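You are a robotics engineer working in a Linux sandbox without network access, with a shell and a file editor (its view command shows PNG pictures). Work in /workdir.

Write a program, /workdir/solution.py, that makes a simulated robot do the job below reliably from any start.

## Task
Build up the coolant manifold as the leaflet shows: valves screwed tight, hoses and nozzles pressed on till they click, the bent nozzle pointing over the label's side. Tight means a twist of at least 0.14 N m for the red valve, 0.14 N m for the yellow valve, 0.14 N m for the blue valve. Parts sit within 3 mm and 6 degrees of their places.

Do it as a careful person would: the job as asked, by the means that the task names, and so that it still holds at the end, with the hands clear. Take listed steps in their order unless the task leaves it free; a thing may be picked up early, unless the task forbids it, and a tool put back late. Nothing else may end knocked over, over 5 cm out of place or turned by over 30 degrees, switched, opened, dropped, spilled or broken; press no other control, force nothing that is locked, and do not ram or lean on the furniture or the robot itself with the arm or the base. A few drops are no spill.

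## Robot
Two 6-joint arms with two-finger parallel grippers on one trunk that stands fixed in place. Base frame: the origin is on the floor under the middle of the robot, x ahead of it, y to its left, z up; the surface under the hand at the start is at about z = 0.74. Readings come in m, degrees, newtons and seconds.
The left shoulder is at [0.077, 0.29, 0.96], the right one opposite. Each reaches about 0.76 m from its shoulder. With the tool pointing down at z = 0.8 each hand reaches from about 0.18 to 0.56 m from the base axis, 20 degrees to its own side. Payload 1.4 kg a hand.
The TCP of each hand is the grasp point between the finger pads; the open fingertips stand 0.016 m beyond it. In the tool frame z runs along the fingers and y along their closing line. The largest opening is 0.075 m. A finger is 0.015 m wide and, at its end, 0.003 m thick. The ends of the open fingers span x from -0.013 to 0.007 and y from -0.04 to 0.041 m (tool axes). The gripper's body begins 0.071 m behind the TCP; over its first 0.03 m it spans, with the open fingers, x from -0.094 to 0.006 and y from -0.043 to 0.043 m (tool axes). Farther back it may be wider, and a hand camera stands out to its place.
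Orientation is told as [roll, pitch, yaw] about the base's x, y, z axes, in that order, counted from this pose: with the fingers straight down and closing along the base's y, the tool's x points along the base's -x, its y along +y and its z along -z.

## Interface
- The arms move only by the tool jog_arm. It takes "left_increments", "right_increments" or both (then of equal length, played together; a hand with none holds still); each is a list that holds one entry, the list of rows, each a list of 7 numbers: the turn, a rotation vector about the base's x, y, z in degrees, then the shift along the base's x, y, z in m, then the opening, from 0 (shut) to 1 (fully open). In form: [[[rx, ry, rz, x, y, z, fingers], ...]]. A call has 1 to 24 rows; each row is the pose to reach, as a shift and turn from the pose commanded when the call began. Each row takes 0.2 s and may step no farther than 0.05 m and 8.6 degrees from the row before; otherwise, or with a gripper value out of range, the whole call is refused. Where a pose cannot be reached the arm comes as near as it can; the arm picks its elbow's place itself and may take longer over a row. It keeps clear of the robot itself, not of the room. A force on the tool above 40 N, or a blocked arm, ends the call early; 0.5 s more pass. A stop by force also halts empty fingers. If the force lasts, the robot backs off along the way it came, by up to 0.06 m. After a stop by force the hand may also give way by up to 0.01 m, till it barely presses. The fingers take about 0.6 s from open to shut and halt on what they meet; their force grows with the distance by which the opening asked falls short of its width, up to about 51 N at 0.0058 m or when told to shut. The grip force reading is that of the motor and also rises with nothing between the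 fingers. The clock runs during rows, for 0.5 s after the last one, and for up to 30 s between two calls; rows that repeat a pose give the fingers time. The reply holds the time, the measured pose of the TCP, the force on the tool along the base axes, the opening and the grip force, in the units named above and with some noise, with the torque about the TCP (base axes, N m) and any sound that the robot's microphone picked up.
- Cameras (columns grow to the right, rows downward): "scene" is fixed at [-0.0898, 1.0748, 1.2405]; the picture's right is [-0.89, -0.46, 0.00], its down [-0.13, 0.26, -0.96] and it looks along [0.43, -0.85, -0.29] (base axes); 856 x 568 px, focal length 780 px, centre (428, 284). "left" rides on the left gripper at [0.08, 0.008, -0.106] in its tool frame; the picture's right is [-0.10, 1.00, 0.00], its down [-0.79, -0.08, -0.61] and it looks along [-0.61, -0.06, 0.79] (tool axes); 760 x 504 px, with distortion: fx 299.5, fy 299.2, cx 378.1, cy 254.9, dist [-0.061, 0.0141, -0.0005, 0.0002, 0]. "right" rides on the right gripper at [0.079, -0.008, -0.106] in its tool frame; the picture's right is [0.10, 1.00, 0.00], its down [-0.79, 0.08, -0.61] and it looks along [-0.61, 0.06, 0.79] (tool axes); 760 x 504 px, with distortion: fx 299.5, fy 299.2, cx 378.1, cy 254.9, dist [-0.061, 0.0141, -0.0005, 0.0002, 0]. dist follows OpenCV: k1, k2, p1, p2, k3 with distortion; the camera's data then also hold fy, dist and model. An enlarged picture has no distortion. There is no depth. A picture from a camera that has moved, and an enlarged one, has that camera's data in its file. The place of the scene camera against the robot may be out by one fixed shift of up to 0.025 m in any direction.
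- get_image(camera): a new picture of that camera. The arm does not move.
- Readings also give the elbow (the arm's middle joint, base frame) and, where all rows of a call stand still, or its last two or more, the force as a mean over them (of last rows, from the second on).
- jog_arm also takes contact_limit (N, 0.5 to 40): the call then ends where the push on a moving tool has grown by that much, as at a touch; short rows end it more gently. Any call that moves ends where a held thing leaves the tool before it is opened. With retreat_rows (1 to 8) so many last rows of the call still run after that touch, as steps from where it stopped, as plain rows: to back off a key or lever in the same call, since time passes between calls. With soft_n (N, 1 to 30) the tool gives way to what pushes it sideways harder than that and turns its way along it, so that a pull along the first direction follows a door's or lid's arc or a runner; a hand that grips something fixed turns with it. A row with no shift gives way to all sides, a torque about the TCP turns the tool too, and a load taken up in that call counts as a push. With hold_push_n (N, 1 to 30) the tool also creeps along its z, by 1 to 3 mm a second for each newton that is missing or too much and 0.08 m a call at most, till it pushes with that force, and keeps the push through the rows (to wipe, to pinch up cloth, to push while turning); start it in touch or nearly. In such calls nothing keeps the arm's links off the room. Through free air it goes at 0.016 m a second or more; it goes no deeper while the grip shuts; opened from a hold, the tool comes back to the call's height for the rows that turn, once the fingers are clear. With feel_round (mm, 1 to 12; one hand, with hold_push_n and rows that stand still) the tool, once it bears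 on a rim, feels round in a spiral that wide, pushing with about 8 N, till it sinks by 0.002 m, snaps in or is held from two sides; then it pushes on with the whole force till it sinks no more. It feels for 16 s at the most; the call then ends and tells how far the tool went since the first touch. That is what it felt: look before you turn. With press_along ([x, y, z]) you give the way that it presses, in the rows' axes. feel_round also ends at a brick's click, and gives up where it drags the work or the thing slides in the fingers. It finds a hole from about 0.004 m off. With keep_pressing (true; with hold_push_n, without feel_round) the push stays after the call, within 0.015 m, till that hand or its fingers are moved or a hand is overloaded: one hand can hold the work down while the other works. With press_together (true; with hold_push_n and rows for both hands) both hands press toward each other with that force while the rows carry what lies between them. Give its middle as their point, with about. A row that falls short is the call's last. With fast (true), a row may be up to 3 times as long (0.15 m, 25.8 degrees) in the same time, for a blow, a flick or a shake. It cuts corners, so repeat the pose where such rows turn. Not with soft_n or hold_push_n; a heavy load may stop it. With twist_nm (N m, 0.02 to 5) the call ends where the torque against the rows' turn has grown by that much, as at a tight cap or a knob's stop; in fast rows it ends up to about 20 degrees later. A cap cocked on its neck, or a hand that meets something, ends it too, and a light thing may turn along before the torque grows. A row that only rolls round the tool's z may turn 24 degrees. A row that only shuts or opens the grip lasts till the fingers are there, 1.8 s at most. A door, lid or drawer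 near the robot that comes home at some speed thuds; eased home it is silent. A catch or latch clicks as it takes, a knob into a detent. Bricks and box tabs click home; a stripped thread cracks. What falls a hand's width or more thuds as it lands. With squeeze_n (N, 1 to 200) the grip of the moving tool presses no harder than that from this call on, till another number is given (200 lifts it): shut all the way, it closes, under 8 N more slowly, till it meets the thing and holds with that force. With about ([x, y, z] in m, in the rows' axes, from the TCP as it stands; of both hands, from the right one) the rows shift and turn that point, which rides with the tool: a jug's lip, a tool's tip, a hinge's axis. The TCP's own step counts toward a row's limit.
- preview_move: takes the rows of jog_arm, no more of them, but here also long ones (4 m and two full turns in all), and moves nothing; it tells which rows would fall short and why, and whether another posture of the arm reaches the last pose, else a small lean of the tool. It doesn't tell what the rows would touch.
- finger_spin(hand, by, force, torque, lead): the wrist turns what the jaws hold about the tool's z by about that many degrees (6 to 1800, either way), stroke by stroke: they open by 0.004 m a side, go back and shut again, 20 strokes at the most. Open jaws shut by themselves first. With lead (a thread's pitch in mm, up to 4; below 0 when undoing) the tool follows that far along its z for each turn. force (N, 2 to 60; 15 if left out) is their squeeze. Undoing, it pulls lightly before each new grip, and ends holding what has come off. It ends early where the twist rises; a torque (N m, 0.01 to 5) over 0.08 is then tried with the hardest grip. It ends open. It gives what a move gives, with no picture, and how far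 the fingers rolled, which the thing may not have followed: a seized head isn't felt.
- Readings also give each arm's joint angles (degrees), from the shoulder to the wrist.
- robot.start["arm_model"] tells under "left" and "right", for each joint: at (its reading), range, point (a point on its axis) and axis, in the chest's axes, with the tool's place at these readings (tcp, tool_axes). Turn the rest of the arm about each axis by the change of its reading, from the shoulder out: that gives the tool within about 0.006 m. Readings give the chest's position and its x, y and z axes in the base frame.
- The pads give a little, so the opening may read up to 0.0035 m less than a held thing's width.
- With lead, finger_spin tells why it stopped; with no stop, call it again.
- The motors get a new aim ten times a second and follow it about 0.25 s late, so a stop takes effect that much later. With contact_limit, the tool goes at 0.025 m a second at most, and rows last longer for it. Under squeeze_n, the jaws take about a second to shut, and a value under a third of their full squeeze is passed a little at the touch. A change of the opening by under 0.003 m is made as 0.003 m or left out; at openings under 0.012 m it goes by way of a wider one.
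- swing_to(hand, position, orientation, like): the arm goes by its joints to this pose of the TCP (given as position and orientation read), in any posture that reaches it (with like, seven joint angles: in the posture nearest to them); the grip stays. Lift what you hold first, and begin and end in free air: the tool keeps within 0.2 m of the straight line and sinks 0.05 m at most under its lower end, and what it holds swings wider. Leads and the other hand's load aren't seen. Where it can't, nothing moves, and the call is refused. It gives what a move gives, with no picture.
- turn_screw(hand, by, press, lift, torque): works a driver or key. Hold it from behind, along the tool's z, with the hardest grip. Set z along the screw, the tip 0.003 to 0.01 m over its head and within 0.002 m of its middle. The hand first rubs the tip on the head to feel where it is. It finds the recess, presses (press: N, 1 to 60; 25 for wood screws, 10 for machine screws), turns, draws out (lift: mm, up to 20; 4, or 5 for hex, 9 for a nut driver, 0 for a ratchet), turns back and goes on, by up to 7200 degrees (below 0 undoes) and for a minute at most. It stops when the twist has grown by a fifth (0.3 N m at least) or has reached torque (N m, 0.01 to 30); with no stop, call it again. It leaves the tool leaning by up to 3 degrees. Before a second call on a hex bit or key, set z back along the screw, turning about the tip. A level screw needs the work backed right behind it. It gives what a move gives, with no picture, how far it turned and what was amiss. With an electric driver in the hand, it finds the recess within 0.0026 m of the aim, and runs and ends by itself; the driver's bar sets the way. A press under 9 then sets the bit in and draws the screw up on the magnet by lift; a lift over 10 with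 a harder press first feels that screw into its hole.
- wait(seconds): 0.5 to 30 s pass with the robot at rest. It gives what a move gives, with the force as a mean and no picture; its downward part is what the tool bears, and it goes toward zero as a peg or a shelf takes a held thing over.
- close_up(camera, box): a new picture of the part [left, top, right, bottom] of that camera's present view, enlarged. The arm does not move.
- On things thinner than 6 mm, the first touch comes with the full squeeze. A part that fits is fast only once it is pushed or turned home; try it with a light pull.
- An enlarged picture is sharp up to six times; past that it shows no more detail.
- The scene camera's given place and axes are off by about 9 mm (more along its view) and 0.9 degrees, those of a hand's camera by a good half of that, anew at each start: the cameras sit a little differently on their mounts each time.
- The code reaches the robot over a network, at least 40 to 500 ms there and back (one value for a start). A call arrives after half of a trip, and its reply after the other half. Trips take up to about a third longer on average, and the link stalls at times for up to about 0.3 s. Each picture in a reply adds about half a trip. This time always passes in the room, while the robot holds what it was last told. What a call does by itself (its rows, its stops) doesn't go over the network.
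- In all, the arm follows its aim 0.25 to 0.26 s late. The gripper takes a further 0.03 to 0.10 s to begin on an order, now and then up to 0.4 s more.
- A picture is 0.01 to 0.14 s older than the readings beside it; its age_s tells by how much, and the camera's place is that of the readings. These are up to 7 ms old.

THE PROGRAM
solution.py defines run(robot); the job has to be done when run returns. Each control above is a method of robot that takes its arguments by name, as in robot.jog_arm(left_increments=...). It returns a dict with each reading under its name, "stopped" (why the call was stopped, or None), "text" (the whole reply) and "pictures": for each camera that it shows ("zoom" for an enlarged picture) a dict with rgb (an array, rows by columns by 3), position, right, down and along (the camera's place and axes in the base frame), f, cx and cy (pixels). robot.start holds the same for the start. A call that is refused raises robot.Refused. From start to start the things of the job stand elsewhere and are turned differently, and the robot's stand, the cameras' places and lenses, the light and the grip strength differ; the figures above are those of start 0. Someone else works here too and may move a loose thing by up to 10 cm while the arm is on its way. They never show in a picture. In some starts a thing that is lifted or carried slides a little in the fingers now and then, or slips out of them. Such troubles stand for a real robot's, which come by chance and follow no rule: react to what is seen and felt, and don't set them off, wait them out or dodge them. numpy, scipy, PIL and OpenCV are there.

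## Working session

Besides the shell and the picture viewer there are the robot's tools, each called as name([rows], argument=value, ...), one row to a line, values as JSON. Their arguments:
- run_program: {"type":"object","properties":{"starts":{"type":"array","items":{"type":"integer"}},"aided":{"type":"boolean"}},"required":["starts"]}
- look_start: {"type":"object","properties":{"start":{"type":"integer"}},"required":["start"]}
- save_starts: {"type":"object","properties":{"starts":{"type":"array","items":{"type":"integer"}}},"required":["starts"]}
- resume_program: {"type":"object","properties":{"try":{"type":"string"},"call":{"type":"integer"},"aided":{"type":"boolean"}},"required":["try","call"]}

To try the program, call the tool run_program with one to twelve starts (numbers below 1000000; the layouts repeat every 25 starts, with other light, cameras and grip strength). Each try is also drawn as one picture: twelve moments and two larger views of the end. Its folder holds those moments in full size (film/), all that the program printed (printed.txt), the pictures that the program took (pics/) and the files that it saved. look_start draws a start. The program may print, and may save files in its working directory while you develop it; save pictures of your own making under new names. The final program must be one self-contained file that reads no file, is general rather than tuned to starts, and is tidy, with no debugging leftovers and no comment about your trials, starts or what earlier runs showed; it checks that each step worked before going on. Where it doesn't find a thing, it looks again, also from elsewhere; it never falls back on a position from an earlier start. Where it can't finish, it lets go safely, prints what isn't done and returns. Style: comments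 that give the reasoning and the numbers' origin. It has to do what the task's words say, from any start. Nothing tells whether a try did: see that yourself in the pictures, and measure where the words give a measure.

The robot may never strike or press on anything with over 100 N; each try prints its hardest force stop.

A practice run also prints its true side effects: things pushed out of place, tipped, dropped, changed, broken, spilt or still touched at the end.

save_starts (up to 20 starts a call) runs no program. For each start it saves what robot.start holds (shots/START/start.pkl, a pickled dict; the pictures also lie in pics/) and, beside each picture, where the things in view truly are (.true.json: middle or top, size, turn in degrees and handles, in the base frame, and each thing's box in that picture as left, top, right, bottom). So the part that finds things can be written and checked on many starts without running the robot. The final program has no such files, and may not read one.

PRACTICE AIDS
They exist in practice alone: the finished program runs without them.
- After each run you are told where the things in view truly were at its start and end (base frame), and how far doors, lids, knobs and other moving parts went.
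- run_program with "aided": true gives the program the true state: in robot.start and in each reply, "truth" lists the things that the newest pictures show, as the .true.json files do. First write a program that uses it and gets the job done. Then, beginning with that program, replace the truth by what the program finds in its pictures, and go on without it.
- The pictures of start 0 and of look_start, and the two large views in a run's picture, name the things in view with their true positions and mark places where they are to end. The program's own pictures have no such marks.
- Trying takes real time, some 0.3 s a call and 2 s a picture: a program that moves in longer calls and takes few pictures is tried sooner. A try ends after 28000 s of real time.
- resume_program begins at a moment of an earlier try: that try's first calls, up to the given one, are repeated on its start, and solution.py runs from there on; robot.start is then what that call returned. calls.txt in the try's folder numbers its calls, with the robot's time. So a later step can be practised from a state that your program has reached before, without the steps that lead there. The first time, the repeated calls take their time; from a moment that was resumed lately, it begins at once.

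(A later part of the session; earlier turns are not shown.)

View /tmp/m.png

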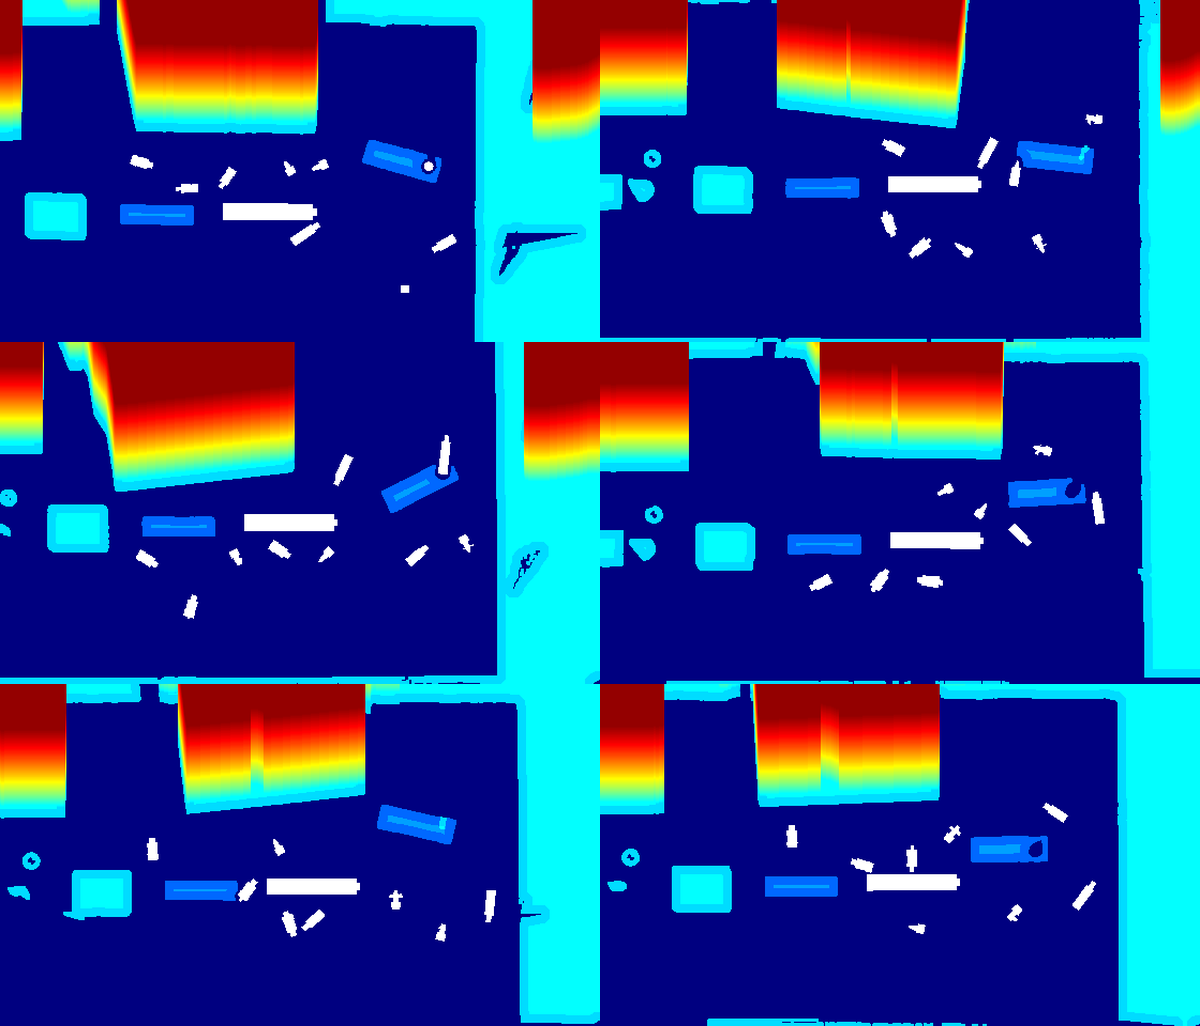

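```bash
cd /workdir/dev; ls -la; cat kin.py; cat core.py
```

```text
total 336
drwxr-xr-x 2 agent agent   4096 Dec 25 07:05 .
drwxr-xr-x 7 agent agent   4096 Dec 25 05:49 ..
-rw-r--r-- 1 agent agent   3734 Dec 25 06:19 arm0.py
-rw-r--r-- 1 agent agent   5704 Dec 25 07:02 calib.py
-rw-r--r-- 1 agent agent   1553 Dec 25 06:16 colstat.py
-rw-r--r-- 1 agent agent   6854 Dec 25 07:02 core.py
-rw-r--r-- 1 agent agent   1025 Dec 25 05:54 e1.py
-rw-r--r-- 1 agent agent   1124 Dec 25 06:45 e10.py
-rw-r--r-- 1 agent agent   2092 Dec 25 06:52 e11.py
-rw-r--r-- 1 agent agent   1116 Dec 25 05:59 e2.py
-rw-r--r-- 1 agent agent   1142 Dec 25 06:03 e3.py
-rw-r--r-- 1 agent agent    989 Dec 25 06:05 e4.py
-rw-r--r-- 1 agent agent   2004 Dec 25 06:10 e5.py
-rw-r--r-- 1 agent agent    543 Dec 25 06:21 e6.py
-rw-r--r-- 1 agent agent   1440 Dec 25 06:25 e7.py
-rw-r--r-- 1 agent agent    621 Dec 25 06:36 e8.py
-rw-r--r-- 1 agent agent   1166 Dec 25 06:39 e9.py
-rw-r--r-- 1 agent agent 166023 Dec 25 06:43 err.pkl
-rw-r--r-- 1 agent agent    923 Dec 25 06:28 errfit.py
-rw-r--r-- 1 agent agent   2014 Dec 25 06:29 errfit2.py
-rw-r--r-- 1 agent agent   1514 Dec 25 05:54 exp_base.py
-rw-r--r-- 1 agent agent   3558 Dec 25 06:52 kin.py
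-rw-r--r-- 1 agent agent    364 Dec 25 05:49 lay.py
-rw-r--r-- 1 agent agent   4081 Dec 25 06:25 manfit.py
-rw-r--r-- 1 agent agent    236 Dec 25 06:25 mk.py
-rw-r--r-- 1 agent agent   1428 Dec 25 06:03 mock.py
-rw-r--r-- 1 agent agent    892 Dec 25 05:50 mont.py
-rw-r--r-- 1 agent agent   1163 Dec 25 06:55 off.py
-rw-r--r-- 1 agent agent   8753 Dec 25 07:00 parts.py
-rw-r--r-- 1 agent agent   1474 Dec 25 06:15 rect.py
-rw-r--r-- 1 agent agent   5082 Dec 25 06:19 shapefit.py
-rw-r--r-- 1 agent agent   2243 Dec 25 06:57 shapes.py
-rw-r--r-- 1 agent agent   1428 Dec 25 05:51 top.py
-rw-r--r-- 1 agent agent   9593 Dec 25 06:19 vis.py
-rw-r--r-- 1 agent agent   8383 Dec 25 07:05 world.py
import numpy as np, cv2, pickle, time, itertools
from scipy.spatial.transform import Rotation

UP = np.array([0.0, 0.0, 1.0])
TABLE = 0.74
SIDE = {'left': 1.0, 'right': -1.0}
DOWN = np.diag([-1.0, 1.0, -1.0])

def unit(v):
    v = np.asarray(v, float)
    return v / np.linalg.norm(v, axis=-1, keepdims=True)

def rot(vector_deg):
    return Rotation.from_rotvec(vector_deg, degrees=True).as_matrix()

def rotvec(R):
    return Rotation.from_matrix(R).as_rotvec(degrees=True)

def pose(R=None, p=None):
    R = np.eye(3) if R is None else np.asarray(R)
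    p = np.zeros(3) if p is None else np.asarray(p)
    T = np.zeros(np.broadcast_shapes(R.shape[:-2], p.shape[:-1]) + (4, 4))
    T[..., :3, :3], T[..., :3, 3], T[..., 3, 3] = R, p, 1.0
    return T

inv = np.linalg.inv

def apply(T, P):
    return np.asarray(P) @ np.swapaxes(T[..., :3, :3], -1, -2) + (T[..., None, :3, 3] if T.ndim > 2 else T[:3, 3])

def shifted(T, d):
    T = T.copy(); T[..., :3, 3] += d
    return T

UPPER, FORE, FORE_BEND, WRIST = 0.264, 0.2522, 13.76, 0.074
WRIST_IN_TOOL = np.array([-0.044, 0.0, -0.1663])
LIMITS = np.array([[-148, 148], [-88, 118], [13.76, 175], [-88, 88], [-88, 88], [-118, 118]], float)

def fk(hand, q):
    q = np.asarray(q, float)
    a = np.radians(q)
    zero = np.zeros(q.shape[:-1])
    er = np.stack([np.cos(a[..., 0]), np.sin(a[..., 0]), zero], -1)
    et = np.cross(UP, er)
    def ray(t): return np.sin(t)[..., None] * er + np.cos(t)[..., None] * UP
    pitch = a[..., 1] + a[..., 2] + a[..., 3]
    shoulder = np.array([0.06, 0.3 * SIDE[hand], 0.96]) + 0.02 * er
    elbow = shoulder + UPPER * ray(a[..., 1])
    wrist = elbow + FORE * ray(a[..., 1] + a[..., 2] - np.radians(FORE_BEND))
    R = np.stack([ray(pitch + np.pi / 2), et, ray(pitch)], -1)
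    R = R @ Rotation.from_euler('XZ', a[..., 4:6].reshape(-1, 2)).as_matrix().reshape(R.shape)
    return pose(R, wrist + WRIST * ray(pitch) - R @ WRIST_IN_TOOL), elbow, wrist

def ik(hand, T):
    R = T[..., :3, :3]
    w = T[..., :3, 3] + R @ WRIST_IN_TOOL - [0.06, 0.3 * SIDE[hand], 0.96]
    q1 = np.arctan2(w[..., 1], w[..., 0])
    er = np.stack([np.cos(q1), np.sin(q1), 0 * q1], -1)
    z = R[..., :, 2]
    q5 = np.arcsin(np.clip(-(z * np.cross(UP, er)).sum(-1), -1, 1))
    pitch = np.arctan2((z * er).sum(-1), z[..., 2]) % (2 * np.pi)
    n5 = np.cos(pitch)[..., None] * er - np.sin(pitch)[..., None] * UP
    q6 = np.arctan2(-(R[..., :, 1] * n5).sum(-1), (R[..., :, 0] * n5).sum(-1))
    r = np.hypot(w[..., 0], w[..., 1]) - 0.02 - WRIST * np.sin(pitch)
    h = w[..., 2] - WRIST * np.cos(pitch)
    span = np.hypot(r, h)
    bend = np.arccos(np.clip((span ** 2 - UPPER ** 2 - FORE ** 2) / (2 * UPPER * FORE), -1, 1))
    q2 = np.arctan2(r, h) - np.arctan2(FORE * np.sin(bend), UPPER + FORE * np.cos(bend))
    q3 = bend + np.radians(FORE_BEND)
    q = np.degrees(np.stack([q1, q2, q3, pitch - q2 - q3, q5, q6], -1))
    room = np.minimum(q - LIMITS[:, 0], LIMITS[:, 1] - q)
    room[..., 2] = np.minimum(LIMITS[2, 1] - q[..., 2], (UPPER + FORE - span) * 500)
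    return q, room.min(-1)

def read_pose(reply, hand):
    R = Rotation.from_euler('xyz', reply[hand + '_orientation'], degrees=True).as_matrix() @ DOWN
    return pose(R, reply[hand + '_position'])

def read_joints(reply, hand):
    a = np.array(reply[hand + '_joint angles'], float)
    s = -SIDE[hand]
    return np.array([s * a[0], a[1], a[3], a[4], s * (a[5] - 90), s * a[6]])

def tool_pose(p, heading=0.0, lean=0.0, side=0.0):
    return pose(rot([0, 0, heading]) @ rot([side, 0, 0]) @ rot([0, -lean, 0]) @ DOWN, p)
from shapes import *
import itertools
#BEGIN
BAND = np.array([0.33, 0.75, 0.95, 1.15, 1.15, 0.9])
PARK = np.array([35.0, 0.0, 100.0, 70.0, 0.0, 0.0])
APEX = np.array([0.0047, 0.0025, 0.016])


def rows_between(T0, poses):
    return np.concatenate([rotvec(poses[:, :3, :3] @ T0[:3, :3].T), poses[:, :3, 3] - T0[:3, 3]], 1)


def subdivide(hand, qs, step, turn):
    out = [qs[0]]
    for a, b in zip(qs[:-1], qs[1:]):
        n = 1
        while True:
            Q = a + np.linspace(0, 1, n + 1)[:, None] * (b - a)
            P = fk(hand, Q)[0]
            over = max(np.linalg.norm(np.diff(P[:, :3, 3], axis=0), axis=1).max() / step,
                       np.linalg.norm(rotvec(P[1:, :3, :3] @ np.swapaxes(P[:-1, :3, :3], 1, 2)), axis=1).max() / turn)
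            if over < 1:
                break
            n = max(n + 1, int(n * over))
        out += list(Q[1:])
    return np.array(out)


def between(T0, T1, step=0.01, turn=3.0):
    """Poses along the straight way from T0 to T1, without T0."""
    spin, shift = rotvec(T1[:3, :3] @ T0[:3, :3].T), T1[:3, 3] - T0[:3, 3]
    n = int(np.ceil(max(1, np.linalg.norm(shift) / step, np.linalg.norm(spin) / turn)))
    k = np.arange(1, n + 1)[:, None] / n
    return pose(rot(spin * k) @ T0[:3, :3], T0[:3, 3] + shift * k)


def camera_pose(data):
    u, _, v = np.linalg.svd(np.array([data['right'], data['down'], data['along']]).T)
    return pose(u @ v, data['position'])


class View(Picture):
    """A picture of a hand's camera, with the arm's state when it was taken."""

    def __init__(self, arm, data):
        super().__init__(data, arm.cast)
        self.arm, self.gap, self.way = arm, arm.gap, np.sign(arm.lag)
        self.read = ik(arm.hand, camera_pose(data) @ inv(arm.read_mount))[0]

    @property
    def tool(self):
        return true_tool(self.arm.hand, true_joints(self.read, self.way, self.arm.errors), self.arm.errors)

    @property
    def camera(self):
        return self.tool @ self.arm.mount

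    @property
    def hidden(self):
        return silhouette(self, gripper(self.gap, 2.0 if self.arm.tips is not None else 5.0), inv(self.arm.mount))

    def onto(self, uv, z):
        """Where the rays through these pixels meet the level z."""
        C = self.camera
        d = self.ray(uv) @ C[:3, :3].T
        return C[:3, 3] + d * ((z - C[2, 3]) / np.minimum(d[..., 2], -0.02))[..., None]


ERROR_SPREAD = np.array([1.2, 1.2, 1.2, 4, 2, 3] + [0.6] * 3 + [4, 4, 6] + [18, 4, 8])
SAG = np.array([0, 1.35, 0.7, -0.2, -0.55, 0]) / 57.3
PLAY = 0.08


def true_joints(read, way, errors):
    return read + errors[:6] + SAG * (read - [0, 0, 80, 60, 0, 0]) - PLAY * way


def true_tool(hand, q, errors):
    return shifted(fk(hand, q)[0], errors[12:] / 1000)


def true_mount(read_mount, errors):
    return read_mount @ pose(rot(errors[6:9]), errors[9:12] / 1000)


class Arm:
    def __init__(self, robot, hand, latest):
        self.robot, self.hand, self.latest = robot, hand, latest
        first = robot.start['pictures'][hand]
        self.read_mount = inv(read_pose(robot.start, hand)) @ camera_pose(first)
        self.cast = colour_cast(first['rgb'])
        self.lens = Picture(first, self.cast)
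        self.errors, self.tips = np.zeros(15), None
        self.opening, self.lag, self.band = 1.0, np.zeros(6), BAND.copy()

    def call(self, name, **arguments):
        reply = getattr(self.robot, name)(**arguments)
        self.latest.update(reply)
        return reply

    @property
    def read(self):
        return ik(self.hand, read_pose(self.latest, self.hand))[0]

    @property
    def q(self):
        return true_joints(self.read, np.sign(self.lag), self.errors)

    @property
    def tool(self):
        return self.fk(self.q)

    def fk(self, q):
        return true_tool(self.hand, q, self.errors)

    def ik(self, T):
        return ik(self.hand, shifted(T, -self.errors[12:] / 1000))

    @property
    def mount(self):
        return true_mount(self.read_mount, self.errors)

    @property
    def gap(self):
        return self.latest[self.hand + '_finger_gap']

    @property
    def force(self):
        return np.array(self.latest[self.hand + '_force'])

    def play(self, commands, step=0.045, turn=8.2, hold=0, **options):
        """Send the joint path as rows, counted from its first entry."""
        poses = fk(self.hand, subdivide(self.hand, commands, step, turn))[0]
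        poses = np.concatenate([poses] + [poses[-1:]] * hold)
        for k in range(0, len(poses) - 1, 24):
            rows = [[*map(float, row), float(self.opening)] for row in rows_between(poses[k], poses[k + 1:k + 25])]
            reply = self.call('jog_arm', **{self.hand + '_increments': [rows]}, **options)
            if reply['stopped']:
                self.lag = np.zeros(6)
                break
        return reply

    def follow(self, qs, **options):
        start = self.q
        at, lag, commands = start, self.lag, [self.read + self.lag]
        for q in qs:
            moves = np.abs(q - at) > 0.06
            lag, at = np.where(moves, np.sign(q - at) * self.band, lag), np.where(moves, q, at)
            commands.append(2 * at - true_joints(at, np.sign(lag), self.errors) + lag)
        before, self.lag = self.lag, lag
        reply = self.play(commands, **options)
        if not reply['stopped']:
            way = np.sign(lag)
            reversed_ = (np.abs(at - start) < 4) & (way * before < -0.5 * self.band)
            self.band = np.where(reversed_, np.clip(self.band + 0.35 * way * (at - self.q), 0.5 * BAND, 1.8 * BAND), self.band)
            self.lag = np.where(lag == before, lag, way * self.band)
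        return reply

    def line(self, T, step=0.02, turn=5.0, **options):
        return self.follow(self.ik(between(self.tool, T, step, turn))[0], **options)

    def grip(self, gap, rows=1, **options):
        self.opening = min(1.0, gap / 0.075)
        return self.call('jog_arm', **{self.hand + '_increments': [[[0.0] * 6 + [float(self.opening)]] * rows]}, **options)

    def look(self, points=None, border=0.01):
        """The whole picture, or an enlargement of the part of it that holds these points."""
        if points is None:
            return View(self, self.robot.get_image(camera=self.hand)['pictures'][self.hand])
        P = apply(inv(self.tool @ self.mount), points)
        depth = np.maximum(P[:, 2:], 0.02)
        uv, room = P[:, :2] / depth * self.lens.f + self.lens.centre, border / depth * self.lens.f
        low, high = (uv - room).min(0), (uv + room).max(0)
        half = self.lens.size / 2 * np.clip(((high - low) / self.lens.size).max(), 1 / 6, 1)
        middle = np.clip((low + high) / 2, half, self.lens.size - half)
        box = [int(v) for v in np.r_[middle - half, middle + half]]
        return View(self, self.robot.close_up(camera=self.hand, box=box)['pictures']['zoom'])
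```

```bash
cd /workdir/dev; cat vis.py shapes.py
```

```text
from kin import *
#BEGIN
def ramp(x, zero, one):
    return np.clip((x - zero) / (one - zero), 0.0, 1.0)


def chroma(rgb):
    logs = np.log(rgb + 4.0)
    return logs[..., 0] - logs[..., 1], logs[..., 2] - logs[..., 1]


def likeness(rgb, colour, cast):
    u, v = chroma(rgb)
    u, v = u - cast[0], v - cast[1]
    hue, strength = np.degrees(np.arctan2(v, u)), np.hypot(u, v)
    green = -(0.86 * u + 0.51 * v)
    if colour == 'red':
        return ramp(hue, -40, -28) * ramp(hue, 30, 15) * ramp(strength, 0.2, 0.5)
    if colour == 'yellow':
        return ramp(hue, -115, -100) * ramp(hue, -58, -68) * ramp(strength, 0.35, 0.7)
    if colour == 'brass':
        return ramp(hue, -115, -100) * ramp(hue, -40, -52) * ramp(strength, 0.35, 0.7)
    if colour == 'blue':
        return ramp(hue, 85, 105) * ramp(hue, 170, 150) * ramp(strength, 0.15, 0.35)
    if colour == 'wood':
        return ramp(hue, -76, -68) * ramp(hue, -28, -38) * ramp(strength, 0.15, 0.3) * ramp(strength, 1.3, 1.0)
    if colour == 'bench':
        return ramp(green, 0.09, 0.16) * ramp(np.abs(0.51 * u - 0.86 * v), 0.22, 0.12)
    if colour == 'grey':
        return ramp(green, 0.18, 0.10) * ramp(strength, 0.28, 0.16)
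    return np.ones_like(u)


def colour_cast(rgb):
    smooth = cv2.blur(rgb.astype(np.float32), (3, 3))[::2, ::2]
    u, v = chroma(smooth)
    green = (u < -0.08) & (u > -0.45) & (v < -0.03) & (v > -0.4) & (smooth[..., 1] > 70)
    return np.array([np.median(u[green]) + 0.2, np.median(v[green]) + 0.12])


class Picture:
    def __init__(self, data, cast):
        self.rgb = data['rgb'].astype(np.float32)
        self.smooth = cv2.GaussianBlur(self.rgb, (0, 0), 0.7)
        self.size = np.array(self.rgb.shape[1::-1])
        self.f = np.array([data['f'], data.get('fy', data['f'])])
        self.centre = np.array([data['cx'], data['cy']]) - 0.5
        self.dist = data.get('dist')
        self.cast = cast
        self.maps = {}

    def project(self, P):
        xy = P[..., :2] / np.maximum(P[..., 2:], 0.005)
        if self.dist is not None:
            k1, k2, p1, p2, _ = self.dist
            x, y = xy[..., 0], xy[..., 1]
            r2 = np.minimum(x * x + y * y, 3.0)
            s = 1 + k1 * r2 + k2 * r2 * r2
            xy = np.stack([x * s + 2 * p1 * x * y + p2 * (r2 + 2 * x * x),
                           y * s + 2 * p2 * x * y + p1 * (r2 + 2 * y * y)], -1)
        return xy * self.f + self.centre

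    def ray(self, uv):
        uv = np.asarray(uv, float)
        xy = (uv - self.centre) / self.f
        for _ in range(6):
            P = np.concatenate([xy, np.ones_like(xy[..., :1])], -1)
            xy = xy + (uv - self.project(P)) / self.f
        return P

    def inside(self, uv, border=0):
        return ((uv >= border) & (uv <= self.size - 1 - border)).all(-1)

    def map(self, colour):
        if colour not in self.maps:
            self.maps[colour] = likeness(self.smooth, colour, self.cast).astype(np.float32)
        return self.maps[colour]


def sample(image, uv):
    uv = uv.astype(np.float32)
    return cv2.remap(image, uv[..., 0], uv[..., 1], cv2.INTER_LINEAR, borderMode=cv2.BORDER_REPLICATE)


def lathe(profile_mm, n=32):
    a = np.arange(n) * 2 * np.pi / n
    z, r = np.array(profile_mm, float).T / 1000
    r = r[:, None] * (1 + (1 - np.cos(np.pi / n)) * 2 / 3)
    return np.stack(np.broadcast_arrays(r * np.cos(a), r * np.sin(a), z[:, None]), -1).reshape(-1, 3)


def block(x, y, z):
    return np.array([[a, b, c] for a in x for b in y for c in z], float) / 1000


def placed(body, T):
    return [(apply(T, points), colour) for points, colour in body]


def draw(mask, uv, value=1):
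    hull = cv2.convexHull(np.clip(uv, -4000, 4000).astype(np.float32))
    cv2.fillConvexPoly(mask, np.round(hull * 8).astype(np.int32), value, shift=3)


def silhouette(picture, body, X):
    mask = np.zeros(picture.rgb.shape[:2], np.uint8)
    for points, _ in body:
        P = apply(X, points)
        P = P[P[:, 2] > 0.01]
        if len(P) > 3:
            draw(mask, picture.project(P))
    return mask


def outline(picture, body, X, hidden=None, count=260):
    rims = []
    mask = silhouette(picture, [piece for piece in body if piece[1] != 'metal'], X)
    for points, colour in body:
        P = apply(X, points)
        if colour is None or P[:, 2].min() < 0.02:
            continue
        order = cv2.convexHull((P[:, :2] / P[:, 2:]).astype(np.float32), returnPoints=False).ravel()
        ring = points[np.append(order, order[0])]
        run = np.append(0, np.cumsum(np.linalg.norm(np.diff(picture.project(apply(X, ring)), axis=0), axis=1)))
        rims.append((ring, run, colour))
    spacing = max(2.0, min(8.0, sum(run[-1] for _, run, _ in rims) / count))
    found = [np.zeros((0, 3)), np.zeros((0, 2)), np.zeros(0, 'U6')]
    for ring, run, colour in rims:
        at = np.arange(0.5 * spacing, run[-1], spacing)[:, None] + [0, -1, 1]
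        P = np.stack([np.interp(at, run, ring[:, k], period=run[-1]) for k in range(3)], -1)
        uv = picture.project(apply(X, P.reshape(-1, 3))).reshape(-1, 3, 2)
        along = unit(uv[:, 2] - uv[:, 1] + 1e-9)
        normal = np.stack([along[:, 1], -along[:, 0]], -1)
        keep = picture.inside(uv[:, 0], 4)
        x, y = np.clip(np.round(uv[:, 0] + 2.2 * normal), 0, picture.size - 1).astype(int).T
        keep &= mask[y, x] == 0
        if hidden is not None:
            keep &= hidden[y, x] == 0
        found = [np.concatenate(pair) for pair in zip(found, (P[keep, 0], normal[keep], np.full(keep.sum(), colour, 'U6')))]
    return found


def find_edges(picture, uv, normal, colours, reach, per_mm):
    deep = int(np.clip(2 * per_mm, 3, 20))
    steps = np.arange(-reach - deep - 1, reach + deep + 2)
    line = uv[:, None] + steps[:, None] * normal[:, None]
    along = normal[:, None, ::-1] * [1, -1]
    rgb = sum(sample(picture.smooth, line + k * along) for k in (-1, 0, 1)) / 3
    root = np.sqrt(rgb + 10)
    slope = np.linalg.norm(np.roll(root, -1, 1) - np.roll(root, 1, 1), axis=2)
    same = np.zeros(line.shape[:2])
    for colour in set(colours):
        same[colours == colour] = likeness(rgb[colours == colour], colour, picture.cast)

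    def at(values, offset):
        return values[:, deep + 1 + offset:][:, :2 * reach + 1]

    def most(values, offsets):
        return np.maximum.reduce([at(values, k) for k in offsets])

    before, here, after = at(slope, -1), at(slope, 0), at(slope, 1)
    sharp = np.maximum(here - np.minimum(at(slope, -3), at(slope, 3)), 0)
    coloured = (np.minimum(here / 1.2, 1 + here / 20) * (0.03 + most(same, (-3, -2)))
                * (1 - 0.93 * at(same, 3)))
    plain = (np.minimum(sharp / 0.5, 1 + sharp / 20) * (0.25 + 0.75 * most(same, range(-deep, -1)))
             * (1 - 0.5 * at(same, 3)))
    if deep > 5:
        plain *= 1 - 0.6 * ramp(most(slope, range(4, deep * 2 // 3 + 1)), 0.3, 0.7)
    score = np.where(np.isin(colours, ('grey', 'metal'))[:, None], plain, coloured)
    score *= (here >= before) & (here >= after) & (here > 0.2)
    offsets = np.arange(-reach, reach + 1)
    score *= np.exp(-0.75 * (offsets / reach) ** 2)
    best = score.argmax(1)
    rows = np.arange(len(best))
    a, b, c = before[rows, best], here[rows, best], after[rows, best]
    shift = offsets[best] + np.clip(0.5 * (a - c) / np.minimum(a - 2 * b + c, -1e-6), -0.5, 0.5)
    return shift, np.minimum(score[rows, best] * 2.5, 1.0)


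def nudge(X, step):
    return X @ pose(Rotation.from_rotvec(step[:3]).as_matrix(), step[3:])


def departure(X0, X):
    D = inv(X0) @ X
    return np.r_[Rotation.from_matrix(D[:3, :3]).as_rotvec(), D[:3, 3]]


def edge_terms(picture, body, X, hidden, reach):
    points, normal, colours = outline(picture, body, X, hidden)
    if not len(points):
        return np.zeros((0, 6)), np.zeros(0), np.zeros(0)
    uv = picture.project(apply(X, points))
    per_mm = picture.f[0] / np.median(apply(X, points)[:, 2]) / 1000
    shift, weight = find_edges(picture, uv, normal, colours, reach, per_mm)
    motions = [np.cross(axis, points) for axis in np.eye(3)] + list(np.eye(3))
    J = np.stack([((picture.project(apply(X, points + 1e-6 * m)) - uv) * normal).sum(1) / 1e-6 for m in motions], 1)
    return J, shift, weight


def fit(views, body, X, spread, reaches=(12, 8, 5, 3, 3, 3), X0=None):
    X0 = X if X0 is None else X0
    prior = inv(spread)
    for reach in reaches:
        J, shift, weight = (np.concatenate(t) for t in zip(*[edge_terms(p, body, X, h, reach) for p, h in views]))
        step, off = np.zeros(6), departure(X0, X)
        for scale in (reach, reach / 2, max(reach / 4, 0.7), max(reach / 6, 0.6)):
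            w = weight / (1 + ((shift - J @ step) / scale) ** 2) ** 2 / max(2.0, reach / 2) ** 2
            H = (J.T * w) @ J + prior
            step = np.linalg.solve(H, (J.T * w) @ shift - prior @ off)
        X = nudge(X, step)
    good = (np.abs(shift - J @ step) < 1.3) & (weight > 0.3)
    return X, inv(H), good.sum() / max(len(good), 20)
#END
def camera_pose(p):
    R=np.array([p['right'],p['down'],p['along']]).T; u,_,v=np.linalg.svd(R)
    return pose(u@v,p['position'])
def overlay(picture,body,X,hidden=None,img=None,reach=3):
    img=picture.rgb.astype('u1').copy() if img is None else img
    P,n,c=outline(picture,body,X,hidden)
    if not len(P): return img
    uv=picture.project(apply(X,P)); s,w=find_edges(picture,uv,n,c,reach,picture.f[0]/np.median(apply(X,P)[:,2])/1000)
    for a,b,ww in zip(uv,s,w): cv2.circle(img,tuple(np.round(a*8).astype(int)),10,(0,255,255) if abs(b)<1.3 and ww>.3 else (255,0,255),-1,shift=3)
    return img
from vis import *
#BEGIN
COLOURS = ('red', 'yellow', 'blue')
PORT_SPACING, RING_RADIUS, BLOCK_TOP, RING_TOP = 75.0, 15.8, 28.0, 39.7
PORTS = {colour: np.array([0, k * PORT_SPACING, RING_TOP]) / 1000 for colour, k in zip(COLOURS, (1, 0, -1))}
RINGS = [(lathe([(BLOCK_TOP, RING_RADIUS), (RING_TOP - 1, RING_RADIUS), (RING_TOP, RING_RADIUS - 1)])
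          + port * [1, 1, 0], colour) for colour, port in PORTS.items()]


def ball(top):
    return lathe([(top - 12, 5), (top - 9.5, 6.5), (top - 7, 7), (top - 5, 7), (top - 2.5, 6.2), (top - 1, 5.27), (top, 3.9)])


def valve(colour):
    return [(lathe([(0, 4.9), (2.5, 4.9)]), 'brass'), (lathe([(2.5, 5.7), (9, 5.7)]), None),
            (lathe([(9, 13), (10, 13.9), (22, 13.9), (23, 13)]), 'brass'),
            (lathe([(23, 11), (47, 11), (49, 9)]), colour), (lathe([(31.3, 12.4), (38.5, 12.4)]), colour),
            (ball(61), colour)]


def hose(links):
    body = [(lathe([(0, 10.2), (0.7, 11), (12, 11), (16.3, 6.4)]), 'grey')]
    body += [(lathe([(z, 10.4), (z + 1, 11), (z + 7.8, 11), (z + 15.8, 6.7)]), 'grey') for z in 16 * np.arange(1, links + 1)]
    return body + [(ball(27.5 + 16 * links), 'grey')]


def nozzle(colour):
    body = [lathe([(0, 10.3), (0.7, 11), (12.1, 11)]), lathe([(12.1, 10.55), (15, 10.55), (21, 6.9)])]
    if colour == 'red':
        body += [lathe([(21, 6.9), (45, 2.9)])]
    elif colour == 'yellow':
        body += [np.vstack([block([-3, 3], [-5, 5], [20]), block([-3, 3], [-16, 16], [40]), block([-2.5, 2.5], [-15.6, 15.6], [43])])]
    else:
        body += [lathe([(21, 6.9), (35.4, 6.9), (38, 3.8)]),
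                 apply(pose(rot([0, -90, 0]), [0, 0, 0.0295]), lathe([(3, 5.57), (21.7, 3.33)]))]
    return [(points, colour) for points in body]


def finger(side, gap, grow=0.0):
    """One finger in the tool frame: a triangular plate, flat inside, thickening toward its root."""
    inner = gap * 500 - grow
    return np.vstack([block([x0 - grow, 6 + grow], [side * inner, side * (inner + thick + 2 * grow)], [z])
                      for x0, thick, z in ((-6, 3, 16 + grow), (-94, 30, -71))])


def gripper(gap, grow=0.0):
    return [(finger(side, gap, grow), None) for side in (-1, 1)] + [(block([-94, 8], [-50, 50], [-100, -66]), None)]
```

```bash
cd /workdir/dev; cat calib.py parts.py
```

```text
from core import *
#BEGIN
def blobs(view, colour, least):
    count, _, stats, centres = cv2.connectedComponentsWithStats((view.map(colour) > 0.5).astype(np.uint8))
    return [(centres[k], stats[k, 4]) for k in range(1, count) if stats[k, 4] >= least]


def ring_guesses(view):
    """Poses of the manifold in the camera's frame, from pairs of spots that may be two of its rings."""
    C = view.camera
    spots = {colour: [(C[:3, :3] @ view.ray(uv), area) for uv, area in blobs(view, colour, 60)] for colour in COLOURS}
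    found = []
    for one, other in itertools.combinations(COLOURS, 2):
        for (a, area_a), (b, area_b), slope in itertools.product(spots[one], spots[other], (-0.15, -0.07, 0, 0.07, 0.15)):
            normal = np.array([0, slope, 1])
            if max(a @ normal, b @ normal) > -0.1:
                continue
            A, B = -a / (a @ normal), -b / (b @ normal)
            scale = (PORTS[one] - PORTS[other])[1] / np.linalg.norm(A - B)
            areas = np.array([area_a / (a @ normal) ** 2, area_b / (b @ normal) ** 2]) * (scale / view.f[0]) ** 2
            along = unit(A - B)
            up = unit(UP - along * along[2])
            M = pose(np.stack([np.cross(along, up), along, up], 1), C[:3, 3] + scale * A - along * PORTS[one][1] - 0.036 * up)
            if 3e-4 < areas.min() and areas.max() < 2.5e-3 and abs(M[2, 3] - TABLE) < 0.06:
                X = inv(C) @ M
                match = [sample(view.map(colour), view.project(apply(X, 0.85 * points[32:64] + 0.15 * PORTS[colour]))[None]).mean()
                         for points, colour in RINGS]
                found.append((min(match) + sum(match), X))
    return [X for match, X in sorted(found, key=lambda entry: -entry[0])[:3] if match > 2.2]


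def spread(degrees, metres):
    return np.diag(np.r_[np.radians(np.broadcast_to(degrees, 3)), np.broadcast_to(metres, 3)] ** 2)


def find_rings(view):
    for X in ring_guesses(view):
        X, covariance, share = fit([(view, view.hidden)], RINGS, X, spread(8, 0.02), (12, 8, 6, 4, 3, 3, 3))
        if share > 0.75:
            return X, covariance
    return None


def find_tips(views):
    view = views[0]
    X = inv(view.arm.read_mount)
    green = np.sort([v.rgb.sum(2) for v in views], 0)[-2]
    green = cv2.resize(green, None, fx=4, fy=4, interpolation=cv2.INTER_CUBIC)
    tips = []
    for side in (-1, 1):
        u, v = np.round(4 * view.project(apply(X, [-0.01, side * (view.gap / 2 + 0.004), -0.025]))).astype(int)
        tip = np.round(4 * view.project(apply(X, APEX * [1, side, 1] + [0, side * view.gap / 2, 0]))).astype(int)
        dark, light = np.median(green[v - 8:v + 8, u - 8:u + 8]), np.median(green[tip[1] - 160:tip[1], tip[0] - 120:tip[0] + 120])
        labels = cv2.connectedComponents((green < (dark + light) / 2).astype(np.uint8))[1]
        rows, columns = np.nonzero(labels[:, tip[0] - 120:tip[0] + 120] == labels[v, u])
        if not len(rows) or abs(rows.min() - tip[1]) > 120:
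            return None
        tips.append([columns[rows < rows.min() + 6].mean() + tip[0] - 120 + 0.5, rows.min()])
    return np.array(tips) / 4 - 0.5


def departures(X0, X):
    D = inv(X0) @ X
    return np.concatenate([Rotation.from_matrix(D[:, :3, :3]).as_rotvec(), D[:, :3, 3]], 1)


class Calibration:
    def __init__(self, arms):
        self.arms, self.place = arms, None
        self.sightings = {arm: [] for arm in arms}

    @staticmethod
    def pose_of(place):
        return pose(rot([0, 0, place[2]]), [place[0] / 1000, place[1] / 1000, TABLE])

    @property
    def manifold(self):
        return self.pose_of(self.place)

    def add(self, view, X, covariance):
        weight = np.linalg.cholesky(inv(covariance + spread([0.2, 1.0, 0.2], 0.0007)))
        self.sightings[view.arm].append((view.read, view.way, X, weight))
        if self.place is None:
            M = view.camera @ X
            self.place = np.r_[M[:2, 3] * 1000, np.degrees(np.arctan2(M[1, 0], M[0, 0]))]
        self.solve()

    def misfit(self, arm, place, errors, robust=None):
        parts = [errors / ERROR_SPREAD]
        mount = true_mount(arm.read_mount, errors)
        if arm.tips is not None:
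            tips = [APEX * [1, side, 1] + [0, side * 0.0375, 0] for side in (-1, 1)]
            parts.append((arm.lens.project(apply(inv(mount), tips)) - arm.tips).ravel() / 0.7)
        if self.sightings[arm]:
            read, way, X, weight = (np.array(column) for column in zip(*self.sightings[arm]))
            expected = inv(true_tool(arm.hand, true_joints(read, way, errors), errors) @ mount) @ self.pose_of(place)
            parts.append(np.einsum('nij,ni->nj', weight, departures(X, expected)).ravel())
        return np.concatenate(parts)

    def solve(self):
        for scale in (30, 8, 3, 3):
            H, g = 1e-6 * np.eye(33), np.zeros(33)
            for n, arm in enumerate(self.arms):
                x = np.r_[self.place, arm.errors]
                r = self.misfit(arm, x[:3], x[3:])
                J = np.stack([(self.misfit(arm, y[:3], y[3:]) - r) / 0.01 for y in x + 0.01 * np.eye(18)], 1)
                w = 1 / (1 + (r / scale) ** 2)
                index = np.r_[0:3, 3 + 15 * n:18 + 15 * n]
                H[np.ix_(index, index)] += (J.T * w) @ J
                g[index] += (J.T * w) @ r
            step = np.linalg.solve(H, g)
            self.place = self.place - step[:3]
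            for n, arm in enumerate(self.arms):
                arm.errors = arm.errors - step[3 + 15 * n:18 + 15 * n]


SURVEY = [((0.25, 0.40, 0.97), 10, 0), ((0.44, 0.38, 1.00), 5, 16), ((0.54, 0.30, 1.02), 0, 30),
          ((0.50, 0.07, 1.01), -15, 31), ((0.40, 0.06, 0.97), -10, 14), ((0.28, 0.08, 0.96), -25, 0)]
from calib import *
#BEGIN
class Kind:
    """A part: its shape, and how it lies on a level top (tilt of its axis, turns about it, height of its middle)."""

    def __init__(self, name, body, colour, length, tilt, height, rolls=(0,)):
        self.name, self.body, self.colour, self.length = name, body, colour, length / 1000
        self.family = name.split()[1]
        self.round = self.family != 'nozzle' or colour == 'red'
        self.points = np.vstack([points for points, _ in body])
        self.middle = np.array([0, 0, self.length / 2])
        self.rests = [pose(rot([0, 0, heading]) @ rot([0, tilt, 0]) @ rot([0, 0, roll]), [0, 0, TABLE + height / 1000])
                      @ pose(p=-self.middle) for heading in range(0, 360, 12) for roll in rolls]
        if self.family != 'valve':
            self.rests += [pose(rot([0, 0, heading]), [0, 0, TABLE + (0.012 if self.family == 'hose' else 0)])
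                           for heading in range(0, 1 if self.round else 360, 20)]


VALVES = [Kind(colour + ' valve', valve(colour), colour, 61, 97, 13) for colour in COLOURS]
HOSES = [Kind(name + ' hose', hose(links), 'grey', 27.5 + 16 * links, 90, 11)
         for name, links in (('long', 4), ('short', 2), ('medium', 3))]
NOZZLES = [Kind('jet nozzle', nozzle('red'), 'red', 45, 104, 8), Kind('fan nozzle', nozzle('yellow'), 'yellow', 43, 104, 9),
           Kind('bent nozzle', nozzle('blue'), 'blue', 38, 100, 9.5, (105, -105))]
KINDS = VALVES + HOSES + NOZZLES
MANIFOLD = RINGS + [(block([-19.5, 19.5], [-105, 105], [0, BLOCK_TOP]), None), (block([-23.5, 23.5], [-129, 129], [0, 3]), None),
                    (block([-8, 8], [-113, -105], [6, 22]), None)]


def evidence(view, colour):
    """How much each pixel looks like this colour of part; hoses are told from paper and steel by being dark."""
    if colour != 'grey':
        return view.map(colour)
    if 'hose' not in view.maps:
        bench = np.median(view.smooth[::4, ::4, 1][view.map('bench')[::4, ::4] > 0.5].tolist() or [120])
        view.maps['hose'] = view.map('grey') * ramp(view.smooth[..., 1] / bench, 1.3, 1.05).astype(np.float32)
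    return view.maps['hose']


class Patch:
    """The surroundings of one spot, as a camera aimed straight at it would show them, at 1.25 mm a pixel."""

    def __init__(self, view, spot, hidden, half=64):
        self.view, self.spot = view, spot
        self.axes = Rotation.align_vectors([unit(spot)], [UP])[0].as_matrix()
        self.f, self.half = np.linalg.norm(spot) / 0.00125, half
        grid = np.stack(np.meshgrid(*[np.arange(-half, half + 1)] * 2), -1)
        self.uv = view.project(self.ray(grid + half))
        self.seen = (view.inside(self.uv) & (sample(hidden, self.uv) == 0)).astype(np.float32)
        self.maps = {}

    def ray(self, uv):
        return np.concatenate([(uv - self.half) / self.f, np.ones_like(uv[..., :1])], -1) @ self.axes.T

    def project(self, P):
        P = P @ self.axes
        return P[..., :2] / P[..., 2:] * self.f + self.half

    def gain(self, colour):
        """+1 where a pixel has the colour, -1 where it has not, 0 where it is hidden."""
        if colour not in self.maps:
            self.maps[colour] = (2 * sample(evidence(self.view, colour), self.uv) - 1) * self.seen
        return self.maps[colour]

    def stencils(self, body, X):
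        masks = {}
        for points, colour in sorted(body, key=lambda piece: -apply(X, piece[0].mean(0))[2]):
            uv = self.project(apply(X, points))
            for other in masks.values():
                draw(other, uv, 0)
            draw(masks.setdefault(colour or 'brass', np.zeros(self.seen.shape, np.uint8)), uv)
        return masks

    def match(self, body, X, reach):
        """Slide the body's silhouette across the line of sight to where it covers most of its colours."""
        masks = self.stencils(body, X)
        x, y, w, h = cv2.boundingRect(sum(masks.values()))
        if not w:
            return -np.inf, X
        score = sum(cv2.matchTemplate(np.pad(self.gain(colour), reach)[y:y + h + 2 * reach, x:x + w + 2 * reach],
                                      mask[y:y + h, x:x + w].astype(np.float32), cv2.TM_CCORR) for colour, mask in masks.items())
        _, best, _, at = cv2.minMaxLoc(score)
        return best, shifted(X, self.axes[:, :2] @ (np.array(at) - reach) * 0.00125)

    def judge(self, body, X):
        """Pixels explained, their share of the visible silhouette, and the share of the silhouette that is visible."""
        masks = self.stencils(body, X)
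        score = sum((self.gain(colour) * mask).sum() for colour, mask in masks.items())
        whole = sum(masks.values())
        seen = (whole * self.seen).sum()
        return score, score / max(seen, 1), seen / max(whole.sum(), 1)


class Sighting:
    def __init__(self, kind, view, X, covariance, edges, score, cover, visible):
        self.kind, self.view, self.X, self.covariance = kind, view, X, covariance
        self.edges, self.score, self.cover, self.visible = edges, score, cover, visible
        self.merit = score * (0.25 + edges)
        self.good = cover > 0.55 and edges > 0.55 and visible > 0.5

    @property
    def pose(self):
        return self.view.camera @ self.X

    @property
    def middle(self):
        return apply(self.pose, self.kind.middle)


def refine(kind, view, X, hidden, degrees=8, metres=0.005, deep=0.005, first=4.0):
    """Fit the part's outline, starting from X, which is known to these degrees, and metres across and along the view."""
    middle = apply(X, kind.middle)
    sight = X[:3, :3].T @ unit(middle)
    prior = spread([degrees, degrees, 0.01 if kind.round else degrees], metres)
    prior[3:, 3:] += np.outer(sight, sight) * (deep ** 2 - metres ** 2)
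    per_mm = view.f[0] / middle[2] / 1000
    reaches = [max(3, round(mm * per_mm)) for mm in first * np.array([1, 1, 0.6, 0.4, 0.25, 0.1, 0])]
    centred = pose(p=kind.middle)
    X, covariance, edges = fit([(view, hidden)], placed(kind.body, inv(centred)), X @ centred, prior, reaches)
    X = X @ inv(centred)
    return Sighting(kind, view, X, covariance, edges, *Patch(view, middle, hidden).judge(kind.body, X))


def identify(view, uv, kinds, hidden):
    """The best of these kinds of part, lying or standing, to explain what the picture shows round this pixel."""
    C = view.camera
    patch = Patch(view, apply(inv(C), view.onto(uv, TABLE + 0.011)), hidden)
    sightings = []
    for kind in kinds:
        tries = []
        for rest in kind.rests:
            middle = apply(rest, kind.middle)
            score, X = patch.match(kind.body, inv(C) @ shifted(rest, view.onto(uv, middle[2]) - middle), 20)
            now = apply(X, kind.middle)
            X = shifted(X, now * ((middle[2] - C[2, 3]) / (C[2, :3] @ now) - 1))
            tries.append((score, X))
        tries.sort(key=lambda entry: -entry[0])
        taken = []
        for score, X in tries:
            same = [X[:3, 2] @ Y[:3, 2] > 0.85 and (kind.round or X[:3, 0] @ Y[:3, 0] > 0.7) for Y in taken]
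            if score > max(80, 0.7 * tries[0][0]) and len(taken) < 3 and not any(same):
                taken.append(X)
        sightings += [refine(kind, view, X, hidden) for X in taken]
    return max(sightings, key=lambda s: s.merit, default=None)


def grown(mask, pixels):
    return cv2.dilate(mask, cv2.getStructuringElement(cv2.MORPH_ELLIPSE, (2 * round(pixels) + 1,) * 2))


def spots(view, colour, hidden):
    """Pixels in the middle of part-sized patches of this colour that border on the bench."""
    C = view.camera
    per_mm = view.f[0] / np.linalg.norm(view.onto(view.size / 2, TABLE) - C[:3, 3]) / 1000
    mask = ((evidence(view, colour) > 0.5) & (hidden == 0)).astype(np.uint8)
    mask = cv2.morphologyEx(mask, cv2.MORPH_OPEN, np.ones((max(3, round(3 * per_mm)),) * 2, np.uint8))
    count, labels, stats, centres = cv2.connectedComponentsWithStats(mask)
    found = []
    for k in np.nonzero(stats[1:, 4] > 40)[0] + 1:
        P = view.onto(centres[k], TABLE + 0.011)
        scale = view.f[0] / apply(inv(C), P)[2] / 1000
        if 150 < stats[k, 4] / scale ** 2 < 6000 and np.linalg.norm(P - C[:3, 3]) < 0.6:
            own = (labels == k).astype(np.uint8)
            rim = (grown(own, 5 * scale) > grown(own, 2 * scale)) & (hidden == 0)
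            if rim.any() and view.map('bench')[rim].mean() > 0.3:
                found.append(centres[k])
    return found


def find_parts(view, kinds, hidden):
    found = []
    for colour in sorted({kind.colour for kind in kinds}):
        for uv in spots(view, colour, hidden):
            seen = identify(view, uv, [kind for kind in kinds if kind.colour == colour], hidden)
            if seen:
                found.append(seen)
    return found
```

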